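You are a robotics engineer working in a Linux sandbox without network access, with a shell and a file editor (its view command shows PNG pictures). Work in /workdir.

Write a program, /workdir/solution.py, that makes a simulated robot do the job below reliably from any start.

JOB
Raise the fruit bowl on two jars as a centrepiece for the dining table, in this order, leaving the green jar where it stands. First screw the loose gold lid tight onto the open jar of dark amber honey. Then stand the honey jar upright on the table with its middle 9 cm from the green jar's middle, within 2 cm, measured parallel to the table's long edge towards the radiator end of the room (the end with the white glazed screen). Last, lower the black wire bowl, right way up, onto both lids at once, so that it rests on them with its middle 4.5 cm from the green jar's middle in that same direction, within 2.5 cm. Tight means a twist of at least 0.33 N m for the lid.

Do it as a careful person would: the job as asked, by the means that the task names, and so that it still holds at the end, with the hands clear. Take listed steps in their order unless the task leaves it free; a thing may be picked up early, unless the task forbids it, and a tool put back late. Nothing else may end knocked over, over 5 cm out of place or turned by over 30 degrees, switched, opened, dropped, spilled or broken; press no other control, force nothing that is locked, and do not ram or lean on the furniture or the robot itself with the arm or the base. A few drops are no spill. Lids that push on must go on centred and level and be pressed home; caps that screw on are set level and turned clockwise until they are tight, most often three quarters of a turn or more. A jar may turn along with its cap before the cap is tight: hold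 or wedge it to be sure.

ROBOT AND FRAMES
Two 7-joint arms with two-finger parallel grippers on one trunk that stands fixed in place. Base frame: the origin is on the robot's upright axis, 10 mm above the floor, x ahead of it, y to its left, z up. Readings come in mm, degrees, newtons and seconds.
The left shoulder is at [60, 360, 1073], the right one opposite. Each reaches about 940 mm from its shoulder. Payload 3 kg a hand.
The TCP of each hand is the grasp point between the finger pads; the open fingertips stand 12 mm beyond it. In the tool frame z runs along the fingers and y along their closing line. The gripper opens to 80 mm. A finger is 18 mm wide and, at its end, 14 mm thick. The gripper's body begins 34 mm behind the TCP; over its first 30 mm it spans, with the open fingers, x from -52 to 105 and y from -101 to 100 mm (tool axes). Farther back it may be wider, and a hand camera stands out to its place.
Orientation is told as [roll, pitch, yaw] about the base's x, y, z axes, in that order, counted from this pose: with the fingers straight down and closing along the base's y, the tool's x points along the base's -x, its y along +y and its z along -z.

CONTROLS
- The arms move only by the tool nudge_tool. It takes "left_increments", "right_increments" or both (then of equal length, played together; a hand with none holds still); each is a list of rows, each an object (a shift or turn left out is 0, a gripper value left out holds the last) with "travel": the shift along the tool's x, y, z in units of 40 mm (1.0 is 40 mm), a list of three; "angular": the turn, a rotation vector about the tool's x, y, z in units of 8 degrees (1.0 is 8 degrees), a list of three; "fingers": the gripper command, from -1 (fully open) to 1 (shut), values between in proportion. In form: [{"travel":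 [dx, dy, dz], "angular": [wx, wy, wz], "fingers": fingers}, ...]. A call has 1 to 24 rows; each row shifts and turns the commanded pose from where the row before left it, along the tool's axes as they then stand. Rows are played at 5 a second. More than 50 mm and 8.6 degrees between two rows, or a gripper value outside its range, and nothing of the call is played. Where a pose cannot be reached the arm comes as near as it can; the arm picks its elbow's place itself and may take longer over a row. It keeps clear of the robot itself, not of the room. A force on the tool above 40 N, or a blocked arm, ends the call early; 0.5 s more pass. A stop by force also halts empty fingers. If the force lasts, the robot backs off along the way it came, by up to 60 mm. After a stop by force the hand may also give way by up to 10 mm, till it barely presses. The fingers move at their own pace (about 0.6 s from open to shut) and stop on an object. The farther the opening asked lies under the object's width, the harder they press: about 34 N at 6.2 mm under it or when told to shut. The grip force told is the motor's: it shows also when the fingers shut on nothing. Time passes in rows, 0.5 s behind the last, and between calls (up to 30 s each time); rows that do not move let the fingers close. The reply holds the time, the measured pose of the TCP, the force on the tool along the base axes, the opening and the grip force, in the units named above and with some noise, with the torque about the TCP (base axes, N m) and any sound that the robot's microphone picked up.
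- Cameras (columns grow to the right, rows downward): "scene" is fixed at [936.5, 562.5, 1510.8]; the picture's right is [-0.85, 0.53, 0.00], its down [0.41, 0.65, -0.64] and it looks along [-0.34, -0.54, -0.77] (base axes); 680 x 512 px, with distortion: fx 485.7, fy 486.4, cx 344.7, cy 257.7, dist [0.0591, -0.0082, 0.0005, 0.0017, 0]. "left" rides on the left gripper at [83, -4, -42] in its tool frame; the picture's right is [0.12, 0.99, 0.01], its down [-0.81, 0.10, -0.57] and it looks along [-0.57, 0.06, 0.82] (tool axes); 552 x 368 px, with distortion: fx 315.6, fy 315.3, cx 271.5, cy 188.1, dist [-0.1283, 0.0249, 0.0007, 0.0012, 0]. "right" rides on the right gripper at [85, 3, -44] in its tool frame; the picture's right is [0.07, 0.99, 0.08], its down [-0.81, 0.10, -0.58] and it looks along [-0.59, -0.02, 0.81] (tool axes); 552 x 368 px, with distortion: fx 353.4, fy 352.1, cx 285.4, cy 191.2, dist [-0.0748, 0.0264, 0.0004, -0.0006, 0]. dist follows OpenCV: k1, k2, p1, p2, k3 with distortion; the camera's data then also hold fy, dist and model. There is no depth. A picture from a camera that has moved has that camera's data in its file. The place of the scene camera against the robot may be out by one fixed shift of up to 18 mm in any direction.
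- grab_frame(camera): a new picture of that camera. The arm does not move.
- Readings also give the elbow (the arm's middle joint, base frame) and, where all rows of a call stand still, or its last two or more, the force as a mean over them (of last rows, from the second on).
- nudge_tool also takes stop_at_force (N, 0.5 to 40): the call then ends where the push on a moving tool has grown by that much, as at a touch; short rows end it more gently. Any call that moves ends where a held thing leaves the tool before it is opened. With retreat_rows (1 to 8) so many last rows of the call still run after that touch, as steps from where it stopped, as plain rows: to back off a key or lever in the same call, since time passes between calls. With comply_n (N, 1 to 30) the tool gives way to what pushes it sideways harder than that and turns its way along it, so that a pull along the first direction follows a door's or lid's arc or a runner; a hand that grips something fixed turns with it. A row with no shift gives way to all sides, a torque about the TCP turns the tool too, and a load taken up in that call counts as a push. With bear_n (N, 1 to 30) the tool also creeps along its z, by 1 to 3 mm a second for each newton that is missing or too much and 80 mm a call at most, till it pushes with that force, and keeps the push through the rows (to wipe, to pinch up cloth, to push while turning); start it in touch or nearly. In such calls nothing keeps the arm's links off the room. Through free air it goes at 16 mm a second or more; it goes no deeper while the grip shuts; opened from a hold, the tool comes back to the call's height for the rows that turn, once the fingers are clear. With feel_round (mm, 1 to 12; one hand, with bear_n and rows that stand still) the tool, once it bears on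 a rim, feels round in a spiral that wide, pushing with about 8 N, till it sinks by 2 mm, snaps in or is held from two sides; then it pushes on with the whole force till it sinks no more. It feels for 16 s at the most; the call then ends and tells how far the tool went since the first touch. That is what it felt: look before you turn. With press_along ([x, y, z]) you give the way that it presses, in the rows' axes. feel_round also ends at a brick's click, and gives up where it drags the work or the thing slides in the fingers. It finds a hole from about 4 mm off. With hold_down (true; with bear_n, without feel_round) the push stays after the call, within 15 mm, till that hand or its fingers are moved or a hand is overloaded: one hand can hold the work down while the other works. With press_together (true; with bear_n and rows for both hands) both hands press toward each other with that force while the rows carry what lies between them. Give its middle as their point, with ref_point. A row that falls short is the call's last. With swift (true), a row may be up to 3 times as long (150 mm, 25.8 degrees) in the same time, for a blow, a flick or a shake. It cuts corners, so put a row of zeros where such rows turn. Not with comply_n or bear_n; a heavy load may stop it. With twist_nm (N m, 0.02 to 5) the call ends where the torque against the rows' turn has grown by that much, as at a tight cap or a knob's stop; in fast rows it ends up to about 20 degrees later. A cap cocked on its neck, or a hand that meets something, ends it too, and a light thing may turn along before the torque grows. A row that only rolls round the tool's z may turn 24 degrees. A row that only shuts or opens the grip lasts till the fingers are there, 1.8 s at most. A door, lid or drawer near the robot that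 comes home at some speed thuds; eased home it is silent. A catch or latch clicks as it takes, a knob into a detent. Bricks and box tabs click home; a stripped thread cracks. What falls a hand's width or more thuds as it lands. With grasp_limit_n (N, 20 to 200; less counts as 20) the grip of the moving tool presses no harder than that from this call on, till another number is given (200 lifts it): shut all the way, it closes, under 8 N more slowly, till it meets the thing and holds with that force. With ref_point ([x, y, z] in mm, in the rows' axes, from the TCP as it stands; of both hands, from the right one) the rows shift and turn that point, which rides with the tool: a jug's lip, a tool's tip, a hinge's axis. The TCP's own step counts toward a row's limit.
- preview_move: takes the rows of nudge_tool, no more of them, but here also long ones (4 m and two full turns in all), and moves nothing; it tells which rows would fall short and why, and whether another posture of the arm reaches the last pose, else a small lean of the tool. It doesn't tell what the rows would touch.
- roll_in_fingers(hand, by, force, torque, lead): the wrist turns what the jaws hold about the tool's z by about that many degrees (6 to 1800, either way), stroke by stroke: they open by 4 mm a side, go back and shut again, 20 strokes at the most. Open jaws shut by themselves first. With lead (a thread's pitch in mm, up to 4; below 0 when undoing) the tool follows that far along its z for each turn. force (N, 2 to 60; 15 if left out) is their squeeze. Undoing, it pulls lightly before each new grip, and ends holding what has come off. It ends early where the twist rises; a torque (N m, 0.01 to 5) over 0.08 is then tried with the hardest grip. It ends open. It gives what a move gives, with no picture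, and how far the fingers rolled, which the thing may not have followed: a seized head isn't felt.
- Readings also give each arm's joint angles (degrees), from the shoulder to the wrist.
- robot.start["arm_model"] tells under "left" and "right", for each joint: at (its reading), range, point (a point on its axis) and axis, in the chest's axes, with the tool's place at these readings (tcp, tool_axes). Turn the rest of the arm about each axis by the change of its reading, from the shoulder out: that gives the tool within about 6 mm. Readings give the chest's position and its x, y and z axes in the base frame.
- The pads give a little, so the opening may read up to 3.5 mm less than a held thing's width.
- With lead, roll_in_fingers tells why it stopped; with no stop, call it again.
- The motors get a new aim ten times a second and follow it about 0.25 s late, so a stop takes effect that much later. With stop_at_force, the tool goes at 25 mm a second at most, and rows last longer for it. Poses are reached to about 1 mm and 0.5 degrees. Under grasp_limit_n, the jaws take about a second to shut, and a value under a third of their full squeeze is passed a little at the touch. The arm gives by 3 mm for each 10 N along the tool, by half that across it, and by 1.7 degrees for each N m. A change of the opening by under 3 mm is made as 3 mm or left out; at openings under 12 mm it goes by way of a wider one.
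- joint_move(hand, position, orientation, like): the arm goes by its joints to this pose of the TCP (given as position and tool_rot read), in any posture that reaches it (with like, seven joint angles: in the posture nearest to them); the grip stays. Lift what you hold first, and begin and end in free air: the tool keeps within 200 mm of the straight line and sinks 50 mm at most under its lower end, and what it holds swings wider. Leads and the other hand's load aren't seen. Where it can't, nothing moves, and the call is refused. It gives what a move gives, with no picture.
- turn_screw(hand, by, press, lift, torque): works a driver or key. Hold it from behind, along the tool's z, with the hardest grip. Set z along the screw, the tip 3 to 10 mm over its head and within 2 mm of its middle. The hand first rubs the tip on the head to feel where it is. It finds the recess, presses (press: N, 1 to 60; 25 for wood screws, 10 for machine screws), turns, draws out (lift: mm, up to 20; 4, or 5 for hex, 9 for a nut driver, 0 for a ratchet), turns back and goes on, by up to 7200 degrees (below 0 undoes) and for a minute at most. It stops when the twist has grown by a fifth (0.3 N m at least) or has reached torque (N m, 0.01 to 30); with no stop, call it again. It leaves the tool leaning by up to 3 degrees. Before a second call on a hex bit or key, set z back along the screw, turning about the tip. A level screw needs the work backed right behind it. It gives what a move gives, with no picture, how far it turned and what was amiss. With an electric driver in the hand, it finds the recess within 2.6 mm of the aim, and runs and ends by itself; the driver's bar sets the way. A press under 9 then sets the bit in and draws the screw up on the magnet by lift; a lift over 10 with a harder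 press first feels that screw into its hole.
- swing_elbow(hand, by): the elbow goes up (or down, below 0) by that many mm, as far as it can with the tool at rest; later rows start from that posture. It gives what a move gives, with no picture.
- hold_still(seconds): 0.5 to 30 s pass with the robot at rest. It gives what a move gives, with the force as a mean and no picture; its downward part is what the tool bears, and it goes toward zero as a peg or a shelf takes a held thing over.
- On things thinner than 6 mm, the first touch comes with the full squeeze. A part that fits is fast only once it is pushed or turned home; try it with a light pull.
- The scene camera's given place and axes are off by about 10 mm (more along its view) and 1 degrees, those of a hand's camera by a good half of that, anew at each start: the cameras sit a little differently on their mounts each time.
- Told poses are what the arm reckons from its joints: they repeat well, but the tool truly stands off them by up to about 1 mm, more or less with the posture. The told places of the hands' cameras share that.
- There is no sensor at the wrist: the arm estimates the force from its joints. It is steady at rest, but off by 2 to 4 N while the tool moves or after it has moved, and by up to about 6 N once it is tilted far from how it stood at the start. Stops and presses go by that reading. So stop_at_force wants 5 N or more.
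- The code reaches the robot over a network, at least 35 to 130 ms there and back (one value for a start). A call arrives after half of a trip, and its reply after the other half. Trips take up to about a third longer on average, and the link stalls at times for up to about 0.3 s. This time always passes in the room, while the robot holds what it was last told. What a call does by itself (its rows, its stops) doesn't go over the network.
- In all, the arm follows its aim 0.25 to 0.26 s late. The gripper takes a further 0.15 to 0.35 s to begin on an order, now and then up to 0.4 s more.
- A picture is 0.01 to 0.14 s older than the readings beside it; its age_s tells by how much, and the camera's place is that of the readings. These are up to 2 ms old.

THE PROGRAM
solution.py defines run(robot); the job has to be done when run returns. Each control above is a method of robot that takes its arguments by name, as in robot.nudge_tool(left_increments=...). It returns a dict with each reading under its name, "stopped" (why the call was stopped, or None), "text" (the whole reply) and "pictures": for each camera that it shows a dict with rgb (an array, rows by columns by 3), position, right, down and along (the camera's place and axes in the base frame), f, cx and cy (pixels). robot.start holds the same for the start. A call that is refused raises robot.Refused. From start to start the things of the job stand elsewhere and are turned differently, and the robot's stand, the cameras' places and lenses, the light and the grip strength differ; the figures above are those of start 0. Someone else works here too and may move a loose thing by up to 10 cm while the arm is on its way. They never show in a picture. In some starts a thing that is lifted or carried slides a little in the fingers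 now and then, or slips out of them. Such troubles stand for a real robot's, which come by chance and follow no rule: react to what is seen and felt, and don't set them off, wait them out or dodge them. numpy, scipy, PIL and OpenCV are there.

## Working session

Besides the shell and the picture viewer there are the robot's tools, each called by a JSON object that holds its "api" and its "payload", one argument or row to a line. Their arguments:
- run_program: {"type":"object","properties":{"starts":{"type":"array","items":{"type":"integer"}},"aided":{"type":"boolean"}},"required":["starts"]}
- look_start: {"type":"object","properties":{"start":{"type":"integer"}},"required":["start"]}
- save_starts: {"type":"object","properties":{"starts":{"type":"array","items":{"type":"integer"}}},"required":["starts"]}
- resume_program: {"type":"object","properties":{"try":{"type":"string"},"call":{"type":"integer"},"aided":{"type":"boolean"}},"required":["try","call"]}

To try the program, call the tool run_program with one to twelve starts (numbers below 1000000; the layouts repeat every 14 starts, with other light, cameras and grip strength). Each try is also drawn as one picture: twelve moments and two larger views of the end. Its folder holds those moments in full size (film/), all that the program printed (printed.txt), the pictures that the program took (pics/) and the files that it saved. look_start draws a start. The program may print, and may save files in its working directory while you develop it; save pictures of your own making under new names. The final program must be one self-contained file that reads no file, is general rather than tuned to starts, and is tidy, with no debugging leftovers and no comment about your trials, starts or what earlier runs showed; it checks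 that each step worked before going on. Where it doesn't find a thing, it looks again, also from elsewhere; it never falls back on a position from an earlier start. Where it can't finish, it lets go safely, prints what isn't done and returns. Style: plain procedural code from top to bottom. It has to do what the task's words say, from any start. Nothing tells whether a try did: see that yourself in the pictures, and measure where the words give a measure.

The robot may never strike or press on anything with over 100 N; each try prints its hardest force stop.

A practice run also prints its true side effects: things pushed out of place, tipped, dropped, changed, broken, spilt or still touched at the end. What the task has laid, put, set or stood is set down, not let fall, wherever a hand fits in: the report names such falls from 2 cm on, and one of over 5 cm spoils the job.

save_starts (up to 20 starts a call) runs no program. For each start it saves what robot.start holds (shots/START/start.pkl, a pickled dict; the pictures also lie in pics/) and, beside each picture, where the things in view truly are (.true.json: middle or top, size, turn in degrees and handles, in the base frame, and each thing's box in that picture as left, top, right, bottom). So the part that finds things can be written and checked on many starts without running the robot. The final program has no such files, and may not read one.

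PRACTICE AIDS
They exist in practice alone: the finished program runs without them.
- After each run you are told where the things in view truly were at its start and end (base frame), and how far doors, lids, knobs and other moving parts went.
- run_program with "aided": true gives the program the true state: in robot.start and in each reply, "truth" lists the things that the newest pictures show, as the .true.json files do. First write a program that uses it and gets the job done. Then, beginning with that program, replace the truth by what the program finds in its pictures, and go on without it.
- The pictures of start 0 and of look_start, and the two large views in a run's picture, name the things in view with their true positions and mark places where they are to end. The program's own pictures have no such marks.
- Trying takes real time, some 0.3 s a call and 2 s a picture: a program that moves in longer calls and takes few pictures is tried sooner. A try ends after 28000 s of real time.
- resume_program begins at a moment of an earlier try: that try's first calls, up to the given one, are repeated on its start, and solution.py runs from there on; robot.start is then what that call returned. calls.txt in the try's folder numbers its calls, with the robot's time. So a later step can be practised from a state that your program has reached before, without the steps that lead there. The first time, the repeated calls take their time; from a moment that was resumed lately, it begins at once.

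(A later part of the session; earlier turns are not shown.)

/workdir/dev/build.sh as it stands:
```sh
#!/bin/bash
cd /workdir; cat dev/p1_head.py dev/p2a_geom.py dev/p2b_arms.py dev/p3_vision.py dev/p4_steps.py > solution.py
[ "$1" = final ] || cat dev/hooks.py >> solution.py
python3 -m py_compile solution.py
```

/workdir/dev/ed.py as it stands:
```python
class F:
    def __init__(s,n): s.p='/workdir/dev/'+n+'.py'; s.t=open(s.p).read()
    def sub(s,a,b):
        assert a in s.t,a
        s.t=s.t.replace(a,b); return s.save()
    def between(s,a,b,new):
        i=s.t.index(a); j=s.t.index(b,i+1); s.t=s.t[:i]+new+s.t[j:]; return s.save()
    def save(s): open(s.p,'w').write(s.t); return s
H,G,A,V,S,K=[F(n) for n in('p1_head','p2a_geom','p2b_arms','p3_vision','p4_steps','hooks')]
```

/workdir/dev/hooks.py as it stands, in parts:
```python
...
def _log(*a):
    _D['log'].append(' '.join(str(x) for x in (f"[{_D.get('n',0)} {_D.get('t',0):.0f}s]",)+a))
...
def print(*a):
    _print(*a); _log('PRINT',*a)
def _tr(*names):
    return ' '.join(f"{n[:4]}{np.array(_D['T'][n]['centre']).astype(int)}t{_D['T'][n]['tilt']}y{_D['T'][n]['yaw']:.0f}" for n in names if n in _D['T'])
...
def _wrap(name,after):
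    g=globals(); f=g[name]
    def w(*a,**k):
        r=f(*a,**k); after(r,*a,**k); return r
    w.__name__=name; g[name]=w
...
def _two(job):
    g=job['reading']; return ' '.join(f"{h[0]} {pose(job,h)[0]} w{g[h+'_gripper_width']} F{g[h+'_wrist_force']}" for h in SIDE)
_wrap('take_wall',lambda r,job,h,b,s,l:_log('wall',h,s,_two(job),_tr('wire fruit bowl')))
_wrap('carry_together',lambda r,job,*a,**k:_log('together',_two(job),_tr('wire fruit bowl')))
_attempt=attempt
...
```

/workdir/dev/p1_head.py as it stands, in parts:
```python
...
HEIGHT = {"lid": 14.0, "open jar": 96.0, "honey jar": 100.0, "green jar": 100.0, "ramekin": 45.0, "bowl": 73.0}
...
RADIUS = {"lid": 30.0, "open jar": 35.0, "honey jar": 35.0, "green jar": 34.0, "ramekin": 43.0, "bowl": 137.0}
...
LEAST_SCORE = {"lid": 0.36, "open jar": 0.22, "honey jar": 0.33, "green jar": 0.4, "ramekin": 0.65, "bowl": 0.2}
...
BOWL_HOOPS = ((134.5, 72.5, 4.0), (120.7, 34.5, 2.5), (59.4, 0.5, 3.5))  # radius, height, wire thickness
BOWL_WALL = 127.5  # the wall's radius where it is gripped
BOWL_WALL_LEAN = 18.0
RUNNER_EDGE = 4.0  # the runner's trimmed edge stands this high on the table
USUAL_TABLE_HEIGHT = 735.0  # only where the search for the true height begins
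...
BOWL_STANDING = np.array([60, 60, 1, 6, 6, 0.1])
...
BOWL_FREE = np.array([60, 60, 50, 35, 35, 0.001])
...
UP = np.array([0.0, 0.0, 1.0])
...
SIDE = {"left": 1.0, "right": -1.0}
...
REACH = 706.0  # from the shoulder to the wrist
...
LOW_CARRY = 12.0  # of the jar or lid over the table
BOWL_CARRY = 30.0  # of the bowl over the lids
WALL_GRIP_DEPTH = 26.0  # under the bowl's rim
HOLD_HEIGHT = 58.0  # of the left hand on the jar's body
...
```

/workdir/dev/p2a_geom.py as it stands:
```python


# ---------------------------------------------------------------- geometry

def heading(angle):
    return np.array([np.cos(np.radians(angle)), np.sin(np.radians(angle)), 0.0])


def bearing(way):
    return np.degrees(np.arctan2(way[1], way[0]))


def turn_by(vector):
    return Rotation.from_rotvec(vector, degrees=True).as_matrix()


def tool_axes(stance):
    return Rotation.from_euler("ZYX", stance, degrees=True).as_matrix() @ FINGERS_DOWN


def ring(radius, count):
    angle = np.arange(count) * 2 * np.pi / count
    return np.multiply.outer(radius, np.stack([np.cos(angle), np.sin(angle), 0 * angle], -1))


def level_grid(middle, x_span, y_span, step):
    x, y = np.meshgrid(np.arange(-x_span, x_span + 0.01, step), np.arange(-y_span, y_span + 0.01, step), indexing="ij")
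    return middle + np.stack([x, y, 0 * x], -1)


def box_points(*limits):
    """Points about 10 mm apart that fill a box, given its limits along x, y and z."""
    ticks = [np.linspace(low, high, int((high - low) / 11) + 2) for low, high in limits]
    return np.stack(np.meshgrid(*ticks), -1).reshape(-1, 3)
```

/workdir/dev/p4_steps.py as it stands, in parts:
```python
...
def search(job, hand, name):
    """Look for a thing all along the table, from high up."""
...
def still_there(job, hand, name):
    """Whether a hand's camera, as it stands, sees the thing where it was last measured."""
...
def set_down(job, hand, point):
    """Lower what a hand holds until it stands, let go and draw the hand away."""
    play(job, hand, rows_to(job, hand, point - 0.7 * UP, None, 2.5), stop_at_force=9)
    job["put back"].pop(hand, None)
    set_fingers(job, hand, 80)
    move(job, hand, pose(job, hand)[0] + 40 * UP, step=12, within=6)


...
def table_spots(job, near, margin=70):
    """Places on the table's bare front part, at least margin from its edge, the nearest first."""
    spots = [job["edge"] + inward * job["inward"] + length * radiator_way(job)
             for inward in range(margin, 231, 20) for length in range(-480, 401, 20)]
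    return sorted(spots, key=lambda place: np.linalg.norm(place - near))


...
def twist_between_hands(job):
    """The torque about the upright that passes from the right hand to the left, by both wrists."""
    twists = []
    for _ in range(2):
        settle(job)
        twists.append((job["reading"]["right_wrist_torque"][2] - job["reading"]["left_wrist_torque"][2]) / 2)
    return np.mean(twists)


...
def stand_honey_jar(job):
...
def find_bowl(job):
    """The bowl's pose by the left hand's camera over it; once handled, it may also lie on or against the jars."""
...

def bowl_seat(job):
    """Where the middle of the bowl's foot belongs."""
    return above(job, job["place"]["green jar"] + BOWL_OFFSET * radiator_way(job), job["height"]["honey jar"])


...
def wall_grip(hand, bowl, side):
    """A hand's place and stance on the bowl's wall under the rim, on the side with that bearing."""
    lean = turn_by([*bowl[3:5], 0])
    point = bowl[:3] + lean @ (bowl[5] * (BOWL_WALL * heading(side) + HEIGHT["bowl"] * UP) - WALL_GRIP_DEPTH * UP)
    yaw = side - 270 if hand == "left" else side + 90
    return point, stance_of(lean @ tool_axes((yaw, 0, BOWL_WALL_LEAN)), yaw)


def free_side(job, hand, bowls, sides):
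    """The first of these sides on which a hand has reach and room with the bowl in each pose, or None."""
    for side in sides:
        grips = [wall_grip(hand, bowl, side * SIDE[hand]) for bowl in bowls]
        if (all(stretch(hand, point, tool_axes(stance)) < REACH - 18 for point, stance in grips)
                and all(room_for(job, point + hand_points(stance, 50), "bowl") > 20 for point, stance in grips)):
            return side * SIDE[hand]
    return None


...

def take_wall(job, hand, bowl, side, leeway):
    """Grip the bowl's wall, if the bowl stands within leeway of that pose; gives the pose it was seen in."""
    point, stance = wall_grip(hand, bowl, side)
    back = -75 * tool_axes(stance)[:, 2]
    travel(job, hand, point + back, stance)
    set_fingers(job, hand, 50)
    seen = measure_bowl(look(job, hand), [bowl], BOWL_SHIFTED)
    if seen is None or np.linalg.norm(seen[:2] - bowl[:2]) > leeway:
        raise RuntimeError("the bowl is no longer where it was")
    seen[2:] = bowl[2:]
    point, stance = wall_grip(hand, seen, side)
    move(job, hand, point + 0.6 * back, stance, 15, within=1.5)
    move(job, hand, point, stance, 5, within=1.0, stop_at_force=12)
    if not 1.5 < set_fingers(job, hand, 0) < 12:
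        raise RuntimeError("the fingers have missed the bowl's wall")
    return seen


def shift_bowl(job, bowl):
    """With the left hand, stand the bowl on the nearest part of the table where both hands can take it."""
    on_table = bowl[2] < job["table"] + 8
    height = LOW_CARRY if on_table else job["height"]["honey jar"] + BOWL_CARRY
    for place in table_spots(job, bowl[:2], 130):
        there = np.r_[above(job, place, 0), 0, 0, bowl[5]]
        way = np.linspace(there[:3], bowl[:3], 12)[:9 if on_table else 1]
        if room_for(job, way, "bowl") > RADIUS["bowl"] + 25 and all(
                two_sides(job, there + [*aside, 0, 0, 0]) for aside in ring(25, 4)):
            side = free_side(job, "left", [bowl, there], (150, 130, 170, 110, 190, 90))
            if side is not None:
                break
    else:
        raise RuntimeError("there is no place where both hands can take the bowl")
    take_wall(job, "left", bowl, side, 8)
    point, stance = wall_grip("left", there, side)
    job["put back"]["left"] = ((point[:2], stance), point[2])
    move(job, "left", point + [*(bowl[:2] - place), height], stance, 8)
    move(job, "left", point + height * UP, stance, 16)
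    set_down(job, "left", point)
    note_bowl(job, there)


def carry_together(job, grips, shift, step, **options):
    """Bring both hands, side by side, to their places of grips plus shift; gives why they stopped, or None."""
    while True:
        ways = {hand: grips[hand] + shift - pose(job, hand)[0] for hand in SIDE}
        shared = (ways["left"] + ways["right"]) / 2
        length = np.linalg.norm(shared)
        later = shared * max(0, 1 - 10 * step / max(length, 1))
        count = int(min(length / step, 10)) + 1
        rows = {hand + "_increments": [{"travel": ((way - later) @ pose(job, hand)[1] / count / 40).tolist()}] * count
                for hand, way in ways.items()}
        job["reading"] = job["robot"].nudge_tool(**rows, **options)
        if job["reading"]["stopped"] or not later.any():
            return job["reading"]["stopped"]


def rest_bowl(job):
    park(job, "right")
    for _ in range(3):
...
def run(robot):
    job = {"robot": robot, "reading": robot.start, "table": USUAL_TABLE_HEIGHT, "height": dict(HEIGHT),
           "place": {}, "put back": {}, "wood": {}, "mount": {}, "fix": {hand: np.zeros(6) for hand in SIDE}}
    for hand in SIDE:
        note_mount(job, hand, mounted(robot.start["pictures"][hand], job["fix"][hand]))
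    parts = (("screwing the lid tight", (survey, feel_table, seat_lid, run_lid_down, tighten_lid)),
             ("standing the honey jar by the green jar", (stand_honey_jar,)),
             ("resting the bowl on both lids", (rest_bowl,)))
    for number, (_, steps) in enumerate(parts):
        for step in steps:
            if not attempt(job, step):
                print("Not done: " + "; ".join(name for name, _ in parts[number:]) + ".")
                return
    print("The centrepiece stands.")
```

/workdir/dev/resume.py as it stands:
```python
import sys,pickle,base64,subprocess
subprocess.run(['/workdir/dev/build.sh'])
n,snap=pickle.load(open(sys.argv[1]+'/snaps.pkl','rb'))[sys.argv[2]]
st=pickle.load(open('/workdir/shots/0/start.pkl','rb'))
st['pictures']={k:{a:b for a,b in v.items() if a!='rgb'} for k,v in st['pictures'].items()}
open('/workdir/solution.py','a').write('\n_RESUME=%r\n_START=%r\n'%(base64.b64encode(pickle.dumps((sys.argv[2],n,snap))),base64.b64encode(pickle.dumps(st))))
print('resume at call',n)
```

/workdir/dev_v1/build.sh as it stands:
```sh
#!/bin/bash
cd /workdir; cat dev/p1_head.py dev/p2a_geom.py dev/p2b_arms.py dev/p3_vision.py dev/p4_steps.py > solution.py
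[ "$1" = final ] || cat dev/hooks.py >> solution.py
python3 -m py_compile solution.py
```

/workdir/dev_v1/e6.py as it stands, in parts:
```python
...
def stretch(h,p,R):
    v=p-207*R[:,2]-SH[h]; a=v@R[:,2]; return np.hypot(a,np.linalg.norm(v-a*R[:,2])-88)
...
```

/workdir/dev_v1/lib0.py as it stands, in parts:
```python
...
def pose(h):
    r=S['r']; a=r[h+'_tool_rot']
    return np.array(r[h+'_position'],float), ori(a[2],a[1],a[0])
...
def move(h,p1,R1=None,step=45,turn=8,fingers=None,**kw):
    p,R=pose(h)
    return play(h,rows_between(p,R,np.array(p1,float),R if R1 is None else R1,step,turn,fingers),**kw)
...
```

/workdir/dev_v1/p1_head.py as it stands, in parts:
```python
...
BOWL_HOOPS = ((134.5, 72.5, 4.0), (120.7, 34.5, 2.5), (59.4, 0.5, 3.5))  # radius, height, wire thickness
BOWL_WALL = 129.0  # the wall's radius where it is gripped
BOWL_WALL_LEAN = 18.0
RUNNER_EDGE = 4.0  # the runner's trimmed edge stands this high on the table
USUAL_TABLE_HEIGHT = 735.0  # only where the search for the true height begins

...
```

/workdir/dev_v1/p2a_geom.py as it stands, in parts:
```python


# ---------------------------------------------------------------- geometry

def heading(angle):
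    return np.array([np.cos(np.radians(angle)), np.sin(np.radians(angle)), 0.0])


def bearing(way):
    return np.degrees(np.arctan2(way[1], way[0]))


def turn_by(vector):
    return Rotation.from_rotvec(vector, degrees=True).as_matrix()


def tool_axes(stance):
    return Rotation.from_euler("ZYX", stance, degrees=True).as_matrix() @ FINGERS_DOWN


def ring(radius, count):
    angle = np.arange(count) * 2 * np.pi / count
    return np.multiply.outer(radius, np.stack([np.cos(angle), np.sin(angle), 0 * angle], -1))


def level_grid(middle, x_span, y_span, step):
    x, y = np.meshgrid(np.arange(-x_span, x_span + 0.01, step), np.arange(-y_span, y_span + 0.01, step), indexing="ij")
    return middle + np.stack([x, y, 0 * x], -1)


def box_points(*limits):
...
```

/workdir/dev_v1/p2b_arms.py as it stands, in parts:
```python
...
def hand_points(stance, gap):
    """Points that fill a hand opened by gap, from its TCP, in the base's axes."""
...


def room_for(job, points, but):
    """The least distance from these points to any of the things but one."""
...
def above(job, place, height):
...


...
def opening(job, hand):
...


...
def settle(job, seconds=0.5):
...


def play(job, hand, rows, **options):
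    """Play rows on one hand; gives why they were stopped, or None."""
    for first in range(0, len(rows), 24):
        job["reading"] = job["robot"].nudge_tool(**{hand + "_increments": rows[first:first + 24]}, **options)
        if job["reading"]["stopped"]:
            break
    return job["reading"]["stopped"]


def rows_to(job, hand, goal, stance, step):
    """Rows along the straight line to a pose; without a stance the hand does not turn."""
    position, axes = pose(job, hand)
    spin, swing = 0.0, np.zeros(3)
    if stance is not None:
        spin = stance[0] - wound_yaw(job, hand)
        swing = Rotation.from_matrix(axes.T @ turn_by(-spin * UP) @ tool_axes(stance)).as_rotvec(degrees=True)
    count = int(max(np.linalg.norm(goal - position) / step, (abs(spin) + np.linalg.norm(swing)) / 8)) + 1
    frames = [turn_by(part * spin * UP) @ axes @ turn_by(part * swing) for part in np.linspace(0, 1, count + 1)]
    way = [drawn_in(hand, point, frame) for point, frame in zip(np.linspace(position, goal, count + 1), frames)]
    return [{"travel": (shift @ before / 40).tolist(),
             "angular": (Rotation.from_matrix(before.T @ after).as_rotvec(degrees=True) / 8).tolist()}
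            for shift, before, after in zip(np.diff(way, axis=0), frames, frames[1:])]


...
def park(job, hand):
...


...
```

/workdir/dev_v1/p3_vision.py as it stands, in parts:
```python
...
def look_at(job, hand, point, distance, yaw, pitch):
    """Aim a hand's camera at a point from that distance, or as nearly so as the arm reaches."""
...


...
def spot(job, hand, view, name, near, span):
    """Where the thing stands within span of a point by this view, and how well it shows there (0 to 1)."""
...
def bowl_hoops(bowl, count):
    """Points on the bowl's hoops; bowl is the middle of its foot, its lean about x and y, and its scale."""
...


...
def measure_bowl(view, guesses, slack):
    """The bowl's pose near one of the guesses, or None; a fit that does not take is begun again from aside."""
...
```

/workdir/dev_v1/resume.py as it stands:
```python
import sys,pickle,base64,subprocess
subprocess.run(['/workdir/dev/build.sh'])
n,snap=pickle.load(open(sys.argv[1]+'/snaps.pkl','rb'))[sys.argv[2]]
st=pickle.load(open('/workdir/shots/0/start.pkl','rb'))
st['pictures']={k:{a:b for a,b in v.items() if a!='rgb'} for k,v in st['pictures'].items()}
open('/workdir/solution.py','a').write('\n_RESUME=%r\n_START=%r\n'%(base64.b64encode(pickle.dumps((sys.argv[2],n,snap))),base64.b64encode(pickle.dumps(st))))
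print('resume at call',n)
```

```bash
cd /workdir && sed -n '/step 3: the bowl/,/the whole job/p' dev_v1/p4_steps.py; sed -n '/STEP rest_bowl/,$p' runs/022_start18/log.txt | cut -c1-260 | head -120
```

```text
# ---------------------------------------------------------------- step 3: the bowl

def find_bowl(job):
    """The bowl's pose by the left hand's camera over it; once handled, it may also lie on or against the jars."""
    if "bowl" not in job["place"]:
        search(job, "left", "bowl")
    handled = "bowl home" in job
    scale = job["bowl home"][5] if handled else 1.0
    for yaw in (-120, -170, -80, -120):
        view = look_at(job, "left", above(job, job["place"]["bowl"], 60), 380, yaw, 25)
        guesses = []
        for level in (0, 100, 50) if handled else (0,):
            job["height"]["bowl"] = HEIGHT["bowl"] + level
            place, score = spot(job, "left", view, "bowl", job["place"]["bowl"], 170)
            if score > LEAST_SCORE["bowl"] / 2:
                guesses.append(np.r_[above(job, place, level), 0, 0, scale])
        bowl = measure_bowl(view, guesses, BOWL_FREE if handled else BOWL_STANDING)
        if bowl is not None:
            note_bowl(job, bowl)
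            return bowl
        job["height"]["bowl"] = HEIGHT["bowl"]
        search(job, "left", "bowl")
    raise RuntimeError("the bowl does not show clearly from above")


def note_bowl(job, bowl):
    job["place"]["bowl"] = bowl[:2]
    job["height"]["bowl"] = bowl_hoops(bowl, 24)[..., 2].max() - job["table"]


def watch(job, point):
    """A slanting view of a point by the right hand's camera, from the side that the left hand leaves free."""
    view = look_at(job, "right", point, 390, 60, -8)
    blank_out(view, pose(job, "left")[0] + hand_points(job["reading"]["left_tool_rot"][::-1], opening(job, "left")))
    return view


def watch_bowl(job, expected, foot):
    """The bowl's pose near the expected one, by a view of the place where its foot is meant to be."""
    bowl = measure_bowl(watch(job, foot + 45 * UP), [expected], BOWL_FREE)
    if bowl is None:
        raise RuntimeError("the bowl does not show where it should be")
    note_bowl(job, bowl)
    return bowl


def stance_of(axes, near_yaw):
    stance = Rotation.from_matrix(axes @ FINGERS_DOWN).as_euler("ZYX", degrees=True)
    return stance + [360 * round((near_yaw - stance[0]) / 360), 0, 0]


def wall_grip(bowl, side):
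    """The left hand's place and stance on the bowl's wall under the rim, on the side with that bearing."""
    lean = turn_by([*bowl[3:5], 0])
    point = bowl[:3] + lean @ (bowl[5] * (BOWL_WALL * heading(side) + HEIGHT["bowl"] * UP) - 21 * UP)
    return point, stance_of(lean @ tool_axes((side - 270, 0, BOWL_WALL_LEAN)), side - 270)


def take_bowl(job, bowl, side):
    point, stance = wall_grip(bowl, side)
    if room_for(job, point + hand_points(stance, 50), "bowl") < 8:
        raise RuntimeError("the hand has no room at the bowl")
    set_fingers(job, "left", 50)
    travel(job, "left", point - 75 * tool_axes(stance)[:, 2], stance)
    seen = measure_bowl(look(job, "left"), [bowl], BOWL_FREE)
    if seen is None or np.linalg.norm(seen[:3] - bowl[:3]) > 8:
        raise RuntimeError("the bowl is no longer where it was")
    move(job, "left", point, stance, 5, within=1.5, stop_at_force=12)
    if not 1.5 < set_fingers(job, "left", 0) < 12:
        raise RuntimeError("the fingers have missed the bowl's wall")
    point, stance = wall_grip(job["bowl home"], side)
    job["put back"]["left"] = ((point[:2], stance), point[2])


def carry_bowl(job, bowl, foot, step):
    """Level the bowl and bring its foot to a point; gives the pose it has then if it has followed the hand."""
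    position, axes = pose(job, "left")
    level = turn_by([*bowl[3:5], 0]).T
    stance = stance_of(level @ axes, wound_yaw(job, "left"))
    move(job, "left", foot + level @ (position - bowl[:3]), stance, step, within=1.5)
    if opening(job, "left") < 1.5:
        raise RuntimeError("the bowl has left the fingers")
    reached, turned = pose(job, "left")
    return np.r_[reached + turned @ axes.T @ (bowl[:3] - position), 0, 0, bowl[5]]


def lower_bowl(job, bowl, seat):
    """Lower the bowl a little at a time until it no longer follows the hand, as it is too light to be felt."""
    for _ in range(12):
        if bowl[2] < seat[2] - 10:
            break
        expected = carry_bowl(job, bowl, np.r_[seat[:2], min(bowl[2] - 3, seat[2] + 12)], 5)
        bowl = watch_bowl(job, expected, seat)
        if expected[2] + 1.3 < bowl[2] < seat[2] + 10:
            return bowl
    raise RuntimeError("the bowl does not come to rest on the lids")


def rest_bowl(job):
    park(job, "right")
    bowl = find_bowl(job)
    if bowl[2] < job["table"] + 8:
        if "bowl home" in job:
            park(job, "left")
            stand_honey_jar(job)
            park(job, "right")
        job["bowl home"] = bowl
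    seat = above(job, job["place"]["green jar"] + BOWL_OFFSET * radiator_way(job), job["height"]["honey jar"])
    lifted = np.r_[job["bowl home"][:2], seat[2] + BOWL_CARRY]

    take_bowl(job, bowl, bearing(SHOULDER["left"] - seat) % 360)
    bowl = carry_bowl(job, bowl, np.r_[bowl[:2], lifted[2]], 12)
    bowl = watch_bowl(job, carry_bowl(job, bowl, lifted, 20), lifted)
    bowl = carry_bowl(job, bowl, lifted, 12)
    watch(job, seat + 45 * UP)
    if not (still_there(job, "right", "green jar") and still_there(job, "right", "honey jar")):
        raise RuntimeError("the jars are no longer where they were")
    bowl = watch_bowl(job, carry_bowl(job, bowl, seat + BOWL_CARRY * UP, 20), seat)
    bowl = lower_bowl(job, bowl, seat)

    del job["put back"]["left"]
    set_fingers(job, "left", 40)
    position, axes = pose(job, "left")
    move(job, "left", position - 70 * axes[:, 2], step=10)
    park(job, "left")
    bowl = watch_bowl(job, bowl, seat)
    park(job, "right")
    miss = np.linalg.norm(bowl[:2] - seat[:2])
    if miss > 14 or abs(bowl[2] - seat[2]) > 10 or np.hypot(*bowl[3:5]) > 3.5:
        raise RuntimeError("the bowl has not stayed in its place")
    print(f"The bowl rests on both lids, {miss:.0f} mm from its place.")


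# ---------------------------------------------------------------- the whole job
[322 422s] STEP rest_bowl
[326 433s] spot left v36 bowl [711.  309.6] 0.60 err [ 1.  11.6]
[326 433s] bowl v36 (array([709.4, 298.5, 738.2,   0. ,  -0.2]), '0.990') expz [738.2] 1 0.94 wire[710 298 774]t0y-83
[332 440s] bowl v37 (array([709. , 298.1, 736. ,  -0.1,   0. ]), '0.990') expz [738.2] 1 0.96 wire[710 298 774]t0y-83
[334 445s]   mv nudge_tool wire[714 313 775]t1y-76
[336 449s]   mv nudge_tool wire[718 311 905]t3y-76
[340 455s] bowl v38 (array([715.6, 310. , 870.4,  -2.8,   1.6]), '0.990') expz [882.7] 1 0.93 wire[717 312 905]t3y-76
[341 456s]   mv nudge_tool wire[710 298 918]t0y-76
[346 460s] spot right v40 green jar [724.2  26.8] 0.75 err [ 0.2 -0.2]
[348 462s] spot right v41 honey jar [719.5 -60.9] 0.58 err [-0.5  1.1]
[349 463s]   mv nudge_tool wire[619 238 799]t23y-59
[349 463s]   >> nudge_tool ['stopped in row 7 (left hand): the held thing left the tool; the commanded pose is now the measured one']
[349 463s] PRINT rest_bowl: stopped in row 7 (left hand): the held thing left the tool; the commanded pose is now the measured one
[350 464s]   mv hold_still wire[624 245 783]t8y-62
[351 465s]   mv nudge_tool wire[620 247 778]t3y-53
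[352 466s]   mv hold_still wire[618 249 776]t1y-39
[362 485s] spot left v42 bowl [632.8 248. ] 0.60 err [13.8 -1. ]
[362 485s] spot left v42 bowl [642.1 266.2] 0.47 err [23.1 17.2]
[362 485s] spot left v42 bowl [636.8 269.2] 0.57 err [17.8 20.2]
[362 485s] bowl v42 (array([618.8, 249.9, 738.5,  -0. ,   0.1]), '0.990') expz [738.2, 838.2, 788.2] 1 0.95 wire[619 249 774]t0y-38
[366 494s] spot right v43 green jar [722.8  25.5] 0.76 err [-1.2 -1.5]
[366 494s] spot right v43 honey jar [719.  -62.2] 0.59 err [-1.  -0.2]
[369 500s] spot right v44 green jar [724.2  27. ] 0.51 err [0.2 0. ]
[372 503s] spot right v45 honey jar [719.8 -61.5] 0.63 err [-0.2  0.5]
[372 503s] PRINT The honey jar stands 5 mm from its place.
[372 503s] stood lid[720 -62 830]t0y-148 hone[720 -62 786]t0y-162 jar [724  27 788]t0y180
[379 516s] bowl v46 (array([617.5, 248.4, 736. ,  -0.2,  -0.2]), '0.990') expz [738.5] 1 0.97 wire[619 249 774]t0y-38
[381 522s]   mv nudge_tool wire[610 238 775]t1y-44
[383 526s]   mv nudge_tool wire[586 264 787]t13y-41
[383 526s]   >> nudge_tool ['stopped in row 13 (left hand): the held thing left the tool; the commanded pose is now the measured one']
[383 526s] PRINT rest_bowl: stopped in row 13 (left hand): the held thing left the tool; the commanded pose is now the measured one
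[384 528s]   mv hold_still wire[585 257 774]t0y-41
[395 544s] spot left v47 bowl [588.6 253.9] 0.61 err [ 3.6 -3.1]
[395 544s] spot left v47 bowl [594.3 256.4] 0.48 err [ 9.3 -0.6]
[395 544s] spot left v47 bowl [604.8 262.2] 0.58 err [19.8  5.2]
[395 544s] bowl v47 (array([584.1, 257.2, 738.4,  -0.2,   0.1]), '0.990') expz [738.2, 838.2, 788.2] 1 0.95 wire[585 257 774]t0y-41
[400 555s] spot right v48 green jar [723.   25.4] 0.77 err [-1.  -1.6]
[400 555s] spot right v48 honey jar [718.8 -62.3] 0.58 err [-1.2 -0.3]
[403 562s] spot right v49 green jar [724.   27.4] 0.51 err [0.  0.4]
[406 564s] spot right v50 honey jar [719.8 -61.6] 0.62 err [-0.2  0.4]
[406 564s] PRINT The honey jar stands 4 mm from its place.
[406 564s] stood lid[720 -62 830]t0y-148 hone[720 -62 786]t0y-162 jar [724  27 788]t0y180
[413 578s] bowl v51 (array([583.1, 256.1, 736.4,  -0.1,  -0.3]), '0.990') expz [738.4] 1 0.96 wire[585 257 774]t0y-41
[415 583s]   mv nudge_tool wire[579 256 776]t1y-43
[417 586s]   mv nudge_tool wire[587 251 775]t0y-44
[417 586s]   >> nudge_tool ['stopped in row 8 (left hand): the held thing left the tool; the commanded pose is now the measured one']
[417 586s] PRINT rest_bowl: stopped in row 8 (left hand): the held thing left the tool; the commanded pose is now the measured one
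[429 605s] spot left v52 bowl [594.8 248.2] 0.62 err [ 7.8 -2.8]
[429 605s] spot left v52 bowl [595.8 257.2] 0.49 err [8.8 6.2]
[429 605s] spot left v52 bowl [601.6 262.2] 0.60 err [14.6 11.2]
[429 605s] bowl v52 (array([586.1, 251.5, 738. ,  -0. ,   0.3]), '0.990') expz [738.2, 838.2, 788.2] 1 0.98 wire[587 251 774]t0y-44
[433 614s] spot right v53 green jar [723.2  25.4] 0.77 err [-0.8 -1.6]
[433 614s] spot right v53 honey jar [719.8 -62.6] 0.58 err [-0.2 -0.6]
[436 620s] spot right v54 green jar [724.2  27.4] 0.52 err [0.2 0.4]
[439 624s] spot right v55 honey jar [719.8 -61.4] 0.62 err [-0.2  0.6]
[439 624s] PRINT The honey jar stands 5 mm from its place.
[439 624s] stood lid[720 -62 830]t0y-148 hone[720 -62 786]t0y-162 jar [724  27 788]t0y180
[446 637s] bowl v56 (array([585.9, 250.5, 736.4,  -0.1,  -0.2]), '0.990') expz [738.0] 1 0.97 wire[587 251 774]t0y-44
[448 642s]   mv nudge_tool wire[583 253 775]t1y-45
[450 647s]   mv nudge_tool wire[582 253 919]t1y-44
[455 655s] bowl v57 (array([584.1, 252.2, 883.2,   0.2,  -0.4]), '0.990') expz [882.9] 1 0.94 wire[584 252 919]t1y-44
[456 656s]   mv nudge_tool wire[586 252 918]t0y-44
[461 660s] spot right v59 green jar [724.2  27.1] 0.75 err [0.2 0.1]
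[463 661s] spot right v60 honey jar [719.5 -60.6] 0.60 err [-0.5  1.4]
[464 665s]   mv nudge_tool wire[724 -18 920]t0y-44
[468 668s] bowl v61 (array([724.3, -17.2, 883.1,  -0.3,   0.4]), '0.990') expz [883.2] 1 0.94 wire[725 -17 919]t0y-44
[469 670s]   mv nudge_tool wire[725 -18 885]t0y-44
[472 672s] bowl v62 (array([724.1, -17. , 849.6,  -0. ,   0.2]), '0.990') expz [849.1] 1 0.92 wire[725 -17 885]t0y-44
[473 672s]   mv nudge_tool wire[725 -18 882]t0y-44
[476 674s] bowl v63 (array([724.3, -17.3, 846.6,   0. ,   0.2]), '0.990') expz [846.7] 1 0.94 wire[725 -18 882]t0y-44
[480 677s] bowl v64 (array([724.8, -18. , 843.9,   0.1,  -0.5]), '0.990') expz [844.3] 1 0.94 wire[725 -18 880]t1y-44
[481 678s]   mv nudge_tool wire[724 -18 876]t0y-44
[484 680s] bowl v65 (array([724.3, -18. , 840.6,  -0.1,   0.3]), '0.990') expz [840.6] 1 0.93 wire[725 -18 876]t0y-44
[488 682s] bowl v66 (array([724.7, -17.5, 839. ,   0.1,  -0.5]), '0.990') expz [838.2] 1 0.9 wire[725 -18 875]t1y-44
[494 686s] bowl v67 (array([725.4, -18.1, 839.6,  -0.1,  -1. ]), '0.990') expz [838.0] 1 0.9 wire[725 -18 875]t1y-44
[495 688s]   mv nudge_tool wire[726 -18 874]t0y-44
[502 698s] bowl v68 (array([725.4, -17.6, 838.6,   0.5,   0.1]), '0.990') expz [839.6] 1 0.92 wire[726 -18 874]t0y-44
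[503 701s] PRINT The bowl rests on both lids, 1 mm from its place.
[503 701s] PRINT The centrepiece stands.
```

```bash
cd /workdir && ls runs/024_start18/pics | head -20; grep -h -B1 -A0 "wall left\|wall right" runs/02[34]*/log.txt | cut -c1-250; grep -h "mv .*wire" runs/02[012]_*/log.txt | head -0; for r in runs/02[012]_*; do echo $r $(sed -n '/STEP rest_bowl/,$p' $r/log.txt | grep -o 'wire\[[^]]*\]t[0-9]*y[-0-9]*' | head -4); done
```

```text
364_right.json
364_right.png
369_left.json
369_left.png
375_left.json
375_left.png
384_right.json
384_right.png
386_right.json
386_right.png
388_right.json
388_right.png
394_right.json
394_right.png
416_right.json
416_right.png
[337 447s]   mv nudge_tool wire[723 304 774]t0y-76
[338 448s] wall left 90.0 l [707.9 425.  785.2] w7.1 F[-0.1, 1.4, 1.7] r [ 480.7 -520.4 1069.4] w80.1 F[-1.6, -1.4, 0.3] wire[724 304 774]t0y-76
--
[351 461s] bowl v5 (array([725.6, 302.8, 736.6,   0.2,  -0. ]), '0.990') expz [738.2] 1 0.91 wire[725 304 774]t0y-76
[355 468s] wall right -110.0 l [707.4 423.7 785.2] w7.0 F[-1.2, -2.6, 2.4] r [682.7 185.2 785.9] w9.4 F[-0.7, 4.4, -0.1] wire[724 303 774]t0y-76
runs/020_start0
runs/020_start1
runs/020_start2 wire[753 217 772]t0y-85 wire[753 217 772]t0y-85 wire[756 224 773]t1y-82 wire[755 226 917]t1y-81
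runs/020_start3 wire[771 172 765]t1y2 wire[771 172 765]t1y2 wire[769 178 766]t1y4 wire[770 179 908]t1y4
runs/020_start4 wire[710 298 774]t0y-83 wire[710 298 774]t0y-83 wire[715 315 776]t1y-75 wire[714 316 920]t1y-75
runs/020_start5 wire[777 388 770]t1y-86 wire[777 388 770]t1y-86 wire[780 400 770]t1y-80 wire[780 400 909]t4y-80
runs/020_start7 wire[636 419 780]t0y95 wire[636 419 780]t0y95 wire[637 430 780]t0y100 wire[638 432 919]t3y101
runs/021_start10 wire[729 480 764]t1y-78 wire[729 480 764]t1y-78 wire[724 481 764]t1y-79 wire[726 478 903]t1y-79
runs/021_start11 wire[764 239 762]t0y179 wire[764 239 762]t0y179 wire[755 228 763]t0y173 wire[751 224 903]t2y171
runs/021_start12 wire[662 199 763]t0y87 wire[662 199 763]t0y87 wire[655 191 764]t1y82 wire[650 185 902]t3y78
runs/021_start13 wire[747 422 771]t0y140 wire[747 422 771]t0y140 wire[745 428 772]t1y142 wire[746 429 918]t0y142
runs/021_start14 wire[660 212 762]t0y-73 wire[660 212 762]t0y-73 wire[656 212 763]t1y-74 wire[654 212 907]t1y-74
runs/021_start15 wire[651 412 770]t0y-172 wire[651 412 770]t0y-172 wire[654 424 772]t1y-166 wire[653 426 915]t1y-166
runs/021_start8 wire[714 281 764]t0y177 wire[714 281 764]t0y177 wire[715 285 764]t0y178 wire[716 286 907]t0y179
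runs/021_start9 wire[783 466 776]t0y-165 wire[783 466 776]t0y-165 wire[785 481 777]t1y-158 wire[787 485 918]t2y-157
runs/022_start13
runs/022_start15 wire[651 412 770]t0y-172 wire[651 412 770]t0y-172 wire[653 422 771]t1y-167 wire[654 426 913]t1y-166
runs/022_start16 wire[753 217 772]t0y-85 wire[753 217 772]t0y-85 wire[757 225 772]t0y-81 wire[757 228 915]t1y-81
runs/022_start17 wire[770 172 765]t1y2 wire[770 172 765]t1y2 wire[769 178 766]t1y3 wire[773 177 897]t1y4
runs/022_start18 wire[710 298 774]t0y-83 wire[710 298 774]t0y-83 wire[714 313 775]t1y-76 wire[718 311 905]t3y-76
runs/022_start19 wire[777 388 770]t1y-86 wire[777 388 770]t1y-86 wire[780 399 770]t1y-81 wire[780 399 914]t1y-81
runs/022_start20 wire[677 404 765]t0y-174 wire[677 404 765]t0y-174 wire[682 420 766]t1y-166 wire[682 421 909]t1y-166
runs/022_start9 wire[783 466 776]t0y-165 wire[783 466 776]t0y-165 wire[787 482 777]t1y-157 wire[787 485 918]t1y-157
```

View /workdir/runs/024_start18/pics/369_left.png

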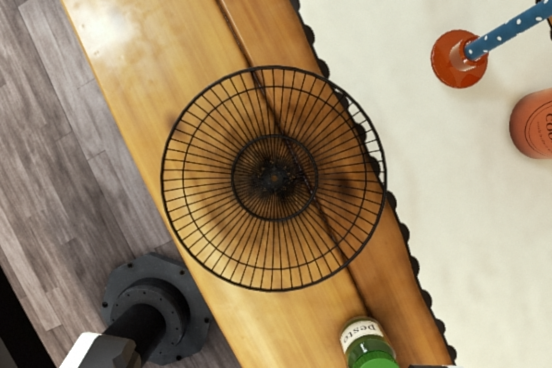

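View /workdir/runs/024_start18/film.png

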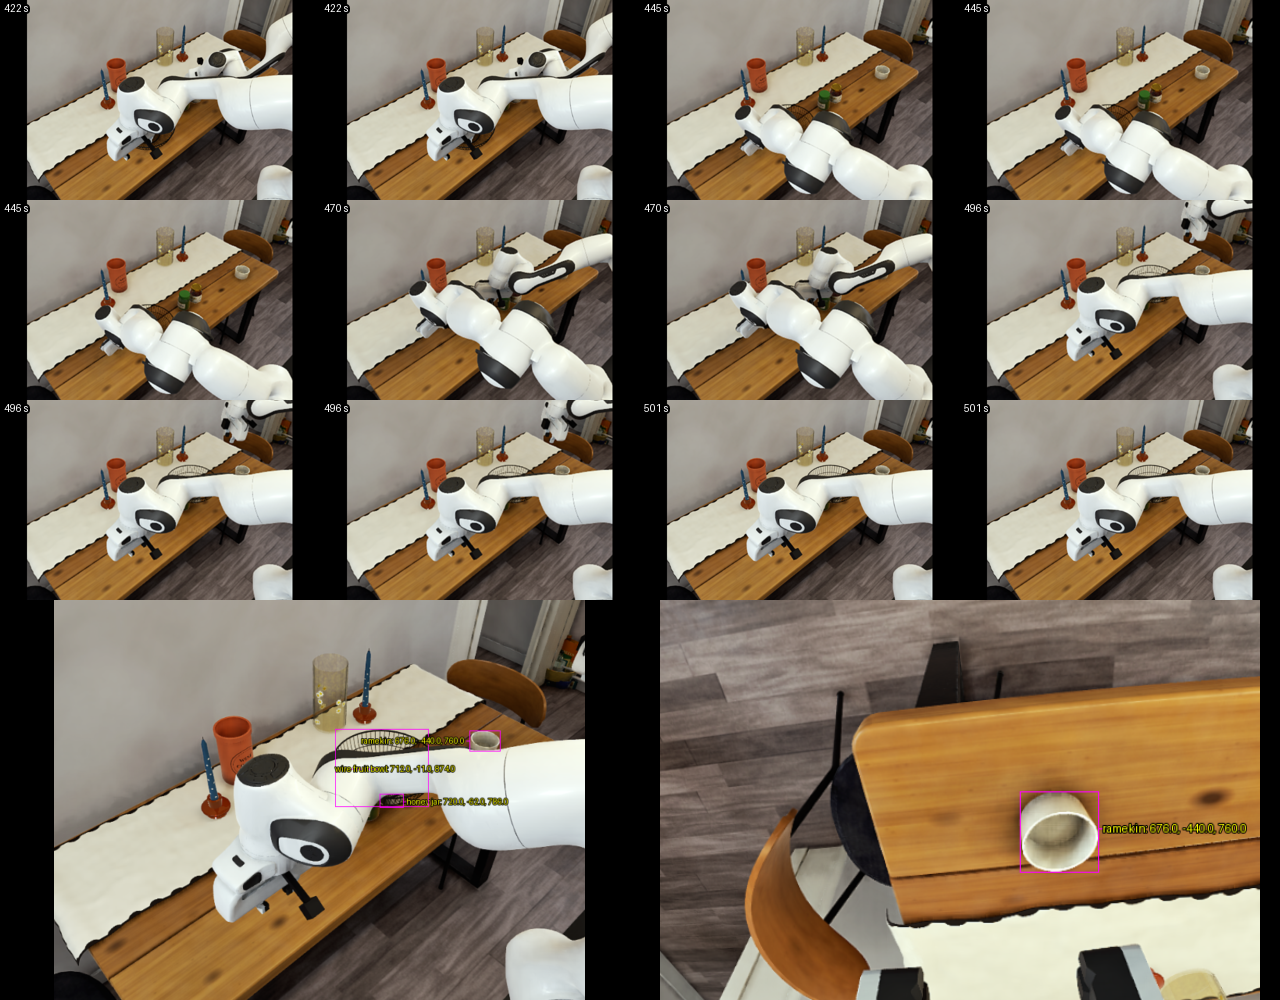

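```bash
cd /workdir && cat > tmp/e1.py <<'EOF'
exec(open('/workdir/dev/ed.py').read())
H.sub('''BOWL_WALL = 127.5  # the wall's radius where it is gripped
BOWL_WALL_LEAN = 18.0
''','''BOWL_WALL = 129.0  # the wall's radius where it is gripped
BOWL_WALL_LEAN = 18.0
BOWL_WALL_PERIOD = 15  # grips that lie a multiple of this apart sit alike on the wall
''').sub('WALL_GRIP_DEPTH = 26.0','WALL_GRIP_DEPTH = 22.0')
A.between('def play(job','def rows_to','''def play_together(job, rows, **options):
    """Play each hand's rows at the same time; gives why they were stopped, or None."""
    job["reading"] = job["robot"].nudge_tool(**{hand + "_increments": rows[hand] for hand in rows}, **options)
    return job["reading"]["stopped"]


def play(job, hand, rows, **options):
    """Play any number of rows on one hand; gives why they were stopped, or None."""
    for first in range(0, len(rows), 24):
        if play_together(job, {hand: rows[first:first + 24]}, **options):
            break
    return job["reading"]["stopped"]


''')
S.between('def find_bowl','def bowl_seat','''def find_bowl(job):
    """The bowl's pose by its wires; once handled, it may also lie on or against the jars."""
    if "bowl" not in job["place"]:
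        search(job, "left", "bowl")
    known = [job["bowl"]] if "bowl" in job else []
    looks = [("left", yaw, 25) for yaw in (-120, -170, -80, -120)]
    if known and not on_table(job, known[0]):
        looks.insert(0, ("right", 60, -8))
    for number, (hand, yaw, pitch) in enumerate(looks):
        if number > 1:
            search(job, "left", "bowl")
        view = look_at(job, hand, above(job, job["place"]["bowl"], job["height"]["bowl"] - 20), 390, yaw, pitch)
        park(job, hand)
        guesses = list(known)
        for level in (100, 50, 0) if known else (0,):
            job["height"]["bowl"] = HEIGHT["bowl"] + level
            place, score = spot(job, hand, view, "bowl", job["place"]["bowl"], 170)
            if score > LEAST_SCORE["bowl"] / 2:
                guesses.append(np.r_[above(job, place, level), 0, 0, known[0][5] if known else 1.0])
        bowl = measure_bowl(view, guesses, BOWL_FREE if known else BOWL_STANDING)
        if bowl is not None:
            note_bowl(job, bowl)
            return bowl
    raise RuntimeError("the bowl does not show clearly")


def note_bowl(job, bowl):
    job["bowl"] = bowl
    job["place"]["bowl"] = bowl[:2]
    job["height"]["bowl"] = bowl_hoops(bowl, 24)[..., 2].max() - job["table"]


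def on_table(job, bowl):
    return bowl[2] < job["table"] + 8 and np.hypot(*bowl[3:5]) < 6


''')
S.between('def free_side','def take_wall','''def free_sides(job, hand, bowls, sides):
    """Those of the sides on which a hand has reach and room with the bowl in each of these poses."""
    free = []
    for side in sides:
        grips = [wall_grip(hand, bowl, side) for bowl in bowls]
        if (all(stretch(hand, point, tool_axes(stance)) < REACH - 18 for point, stance in grips)
                and all(room_for(job, point + hand_points(stance, 50), "bowl") > 20 for point, stance in grips)):
            free.append(side)
    return free


def two_sides(job, bowl):
    """The sides on which left and right hand can take the bowl to its seat, as nearly opposite as may be; or None."""
    bowls = [bowl, np.r_[bowl_seat(job), 0, 0, bowl[5]]]
    lefts = free_sides(job, "left", bowls, range(90, 146, 5))
    rights = free_sides(job, "right", bowls, range(-145, -89, 5))
    pairs = [(left, right) for left in lefts for right in rights if left - right in range(180, 241, BOWL_WALL_PERIOD)]
    return min(pairs, key=lambda pair: pair[0] - pair[1], default=None)


''')
S.between('def shift_bowl','# ---------------------------------------------------------------- the whole job','''def shift_bowl(job, bowl):
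    """With the left hand, stand the bowl on the nearest part of the table where both hands can take it."""
    low = on_table(job, bowl)
    height = LOW_CARRY if low else job["height"]["honey jar"] + BOWL_CARRY
    for place in table_spots(job, bowl[:2], 130):
        there = np.r_[above(job, place, 0), 0, 0, bowl[5]]
        way = np.linspace(there[:3], bowl[:3], 12)[:9 if low else 1]
        if room_for(job, way, "bowl") > RADIUS["bowl"] + 25 and all(
                two_sides(job, there + [*aside, 0, 0, 0]) for aside in ring(25, 4)):
            sides = free_sides(job, "left", [bowl, there], (150, 130, 170, 110, 190, 90))
            if sides:
                break
    else:
        raise RuntimeError("there is no place where both hands can take the bowl")
    take_wall(job, "left", bowl, sides[0], 8)
    point, stance = wall_grip("left", there, sides[0])
    job["put back"]["left"] = ((point[:2], stance), point[2])
    move(job, "left", point + [*(bowl[:2] - place), height], stance, 8)
    move(job, "left", point + height * UP, stance, 16)
    set_down(job, "left", point)
    note_bowl(job, there)


def carry_bowl(job, shift, step, **options):
    """Bring the hands on the bowl, side by side, to where they took it plus shift; gives why they stopped, or None."""
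    for _ in range(12):
        ways = {hand: grip + shift - pose(job, hand)[0] for hand, grip in job["bowl grips"].items()}
        shared = np.mean(list(ways.values()), axis=0)
        length = np.linalg.norm(shared)
        later = shared * max(0, 1 - 10 * step / max(length, 1))
        count = int(min(length / step, 10)) + 1
        rows = {hand: [{"travel": ((way - later) @ pose(job, hand)[1] / count / 40).tolist()}] * count
                for hand, way in ways.items()}
        if play_together(job, rows, **options) or not later.any():
            return job["reading"]["stopped"]
    return "the hands do not get there with the bowl"


def release_bowl(job, hands):
    """Open these hands at one time, as one grip alone would swing the bowl, and draw them off its wall."""
    play_together(job, {hand: [{"fingers": 0.0}] * 5 for hand in hands})
    for hand in hands:
        del job["bowl grips"][hand]
    play_together(job, {hand: [{"travel": [0, 0, -0.3]}] * 6 for hand in hands})


def raise_bowl(job, bowl):
    """With both hands, take the bowl from the table and lower it onto the lids."""
    look_at(job, "right", bowl_seat(job), 350, 40, 0)
    if not (still_there(job, "right", "green jar") and still_there(job, "right", "honey jar")):
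        stand_honey_jar(job)
    park(job, "right")
    seat, sides = bowl_seat(job), two_sides(job, bowl)
    if sides is None:
        raise RuntimeError("the hands have no room to take the bowl")
    for hand, side, leeway in zip(SIDE, sides, (8, 30)):
        bowl = take_wall(job, hand, bowl, side, leeway)
    note_bowl(job, bowl)
    job["bowl grips"] = {hand: pose(job, hand)[0] for hand in SIDE}
    across = seat - bowl[:3]
    for shift, step in (((across[2] + BOWL_CARRY) * UP, 14), (across + BOWL_CARRY * UP, 18)):
        stopped = carry_bowl(job, shift, step)
        if stopped or min(opening(job, hand) for hand in SIDE) < 1.5:
            raise RuntimeError(stopped or "the bowl has left the fingers")
    if max(np.linalg.norm(grip + shift - pose(job, hand)[0]) for hand, grip in job["bowl grips"].items()) > 10:
        raise RuntimeError("the hands do not get the bowl over the lids")
    carry_bowl(job, across - 2 * UP, 3, stop_at_force=8)
    release_bowl(job, SIDE)
    note_bowl(job, np.r_[seat, 0, 0, bowl[5]])
    park(job, "left")


def put_bowl_back(job):
    """Stand the bowl where it was taken from, with the hands that still hold it."""
    for hand in SIDE:
        if hand in job["bowl grips"] and opening(job, hand) < 1.5:
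            release_bowl(job, [hand])
            park(job, hand)
    if job["bowl grips"]:
        gone = np.mean([pose(job, hand)[0] - grip for hand, grip in job["bowl grips"].items()], axis=0)
        if np.linalg.norm(gone[:2]) > 10:
            clear = job["height"]["honey jar"] + 2 * BOWL_CARRY
            carry_bowl(job, np.r_[gone[:2], clear], 14)
            carry_bowl(job, clear * UP, 18)
        carry_bowl(job, np.zeros(3), 5, stop_at_force=12)
        release_bowl(job, list(job["bowl grips"]))


def rest_bowl(job):
    park(job, "right")
    for _ in range(6):
        bowl, seat = find_bowl(job), bowl_seat(job)
        miss = np.linalg.norm(bowl[:2] - seat[:2])
        if miss < 16 and abs(bowl[2] - seat[2]) < 10 and np.hypot(*bowl[3:5]) < 3.5:
            print(f"The bowl rests on both lids, {miss:.0f} mm from its place.")
            return
        if on_table(job, bowl) and two_sides(job, bowl):
            raise_bowl(job, bowl)
        else:
            shift_bowl(job, bowl)
    raise RuntimeError("the bowl does not stay on the lids")


''')
S.sub('''    settle(job)
    for hand in ("right", "left"):
        origin''','''    settle(job)
    put_bowl_back(job)
    for hand in ("right", "left"):
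        origin''')
S.sub('''"place": {}, "put back": {}, "wood": {}, "mount": {}, "fix": {hand: np.zeros(6) for hand in SIDE}}''',
'''"place": {}, "put back": {}, "bowl grips": {}, "wood": {}, "mount": {},
           "fix": {hand: np.zeros(6) for hand in SIDE}}''')
K.sub("_wrap('carry_together'","_wrap('release_bowl',lambda r,job,h:_log('released',_two(job),_tr('wire fruit bowl')))\n_wrap('carry_bowl'")
EOF
python3 tmp/e1.py && python3 dev/resume.py runs/022_start18 rest_bowl
```

```text
resume at call 322
```

{"api": "resume_program", "payload": {
  "try": "022_start18",
  "call": 322,
  "aided": true
}}

```text
start 18: the program ran to its end; ended at 510 s after 49 calls; force stops 0; side effects: none; picture: runs/025_start18/film.png
truly, at the start (base frame, mm): honey jar middle [570.0, 21.0, 786.0], turned -108.0 degrees; dining table top [676.0, 60.0, 738.0], turned 180.0 degrees; wire fruit bowl middle [710.0, 298.0, 774.0], turned -83.0 degrees; lid middle [686.0, -210.0, 745.0], turned 180.0 degrees; jar of pesto middle [724.0, 27.0, 788.0], turned 180.0 degrees; ramekin middle [676.0, -440.0, 760.0], turned 130.0 degrees
truly, at the end (base frame, mm): honey jar middle [720.0, -62.0, 786.0], turned -162.0 degrees; dining table top [676.0, 60.0, 738.0], turned 180.0 degrees; wire fruit bowl middle [722.0, -20.0, 874.0], turned -75.0 degrees; ramekin middle [676.0, -440.0, 760.0], turned 130.0 degrees
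The bowl rests on both lids, 3 mm from its place.
The centrepiece stands.
```

```bash
cd /workdir && cat runs/025_start18/log.txt | cut -c1-230; dev/build.sh
```

```text
[323 423s] STEP rest_bowl
[328 438s] spot left v0 bowl [702.  307.6] 0.59 err [-8.   9.6]
[328 438s] bowl v0 (array([709.1, 298.6, 738.2,  -0. ,   0. ]), '0.990') expz [738.2] 1 0.94 wire[710 298 774]t0y-83
[333 444s] spot right v2 green jar [724.2  27.1] 0.76 err [0.2 0.1]
[335 445s] spot right v3 honey jar [719.7 -60.7] 0.56 err [-0.3  1.3]
[343 459s] bowl v4 (array([708.2, 298.9, 736.2,  -0.3,   0.2]), '0.990') expz [738.2] 1 0.87 wire[710 298 774]t0y-83
[346 464s]   mv nudge_tool wire[725 302 775]t1y-76
[347 465s] wall left 90 l [708.7 426.6 789.4] w4.4 F[-0.7, -0.9, 0.8] r [ 482.6 -519.3 1068.9] w80.1 F[0.0, 1.6, 1.2] wire[725 302 775]t1y-76
[353 474s] bowl v5 (array([726.3, 300.9, 737. ,  -0.4,   0.1]), '0.990') expz [738.2] 1 0.91 wire[725 302 775]t0y-76
[358 481s] wall right -120 l [708.4 424.7 789.9] w4.2 F[-1.9, -4.0, 3.6] r [663.2 191.8 790.5] w4.1 F[0.0, 5.1, 0.5] wire[724 300 774]t0y-76
[359 484s]   mv nudge_tool wire[722 300 899]t1y-75
[359 484s] together l [708.2 424.9 917.1] w3.9 F[-1.8, -4.5, -1.6] r [662.9 190.3 917. ] w4.1 F[-0.4, 3.2, -2.0] wire[722 300 899]t1y-75
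[360 486s]   mv nudge_tool wire[721 120 901]t0y-75
[361 489s]   mv nudge_tool wire[721 -18 903]t0y-75
[361 489s] together l [708.  107.4 922.7] w4.1 F[-0.3, 1.8, -4.6] r [ 661.  -126.7  919.5] w4.1 F[1.1, 1.3, -1.4] wire[721 -18 903]t0y-75
[362 491s]   mv nudge_tool wire[722 -19 875]t1y-75
[363 493s]   >> nudge_tool ["stopped in row 2 (left hand): the force on the tool changed by as much as was asked; the commanded pose now lies on the row's line, as far along as the tool got"]
[363 493s] together l [707.8 106.4 893.2] w3.9 F[-0.5, 1.4, -0.7] r [ 661.7 -128.1  891.7] w4.1 F[-0.1, -0.7, 0.5] wire[722 -19 875]t0y-75
[365 496s] released l [707.1 128.6 961.1] w40.0 F[-0.1, 0.9, -2.1] r [ 650.  -147.2  959.9] w40.1 F[-0.4, 1.0, -1.8] wire[722 -20 874]t0y-75
[371 510s] spot right v6 bowl [731.5 -16.7] 0.67 err [9.5 3.3]
[371 510s] spot right v6 bowl [751.2  12.3] 0.65 err [29.2 32.3]
[371 510s] spot right v6 bowl [760.   42.1] 0.49 err [38.  62.1]
[371 510s] bowl v6 (array([721.8, -19.4, 839.1,   0.4,   0.1]), '0.990') expz [838.0, 838.2, 788.2, 738.2] 1 0.92 wire[722 -20 874]t0y-75
[371 510s] PRINT The bowl rests on both lids, 3 mm from its place.
[371 510s] PRINT The centrepiece stands.
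```

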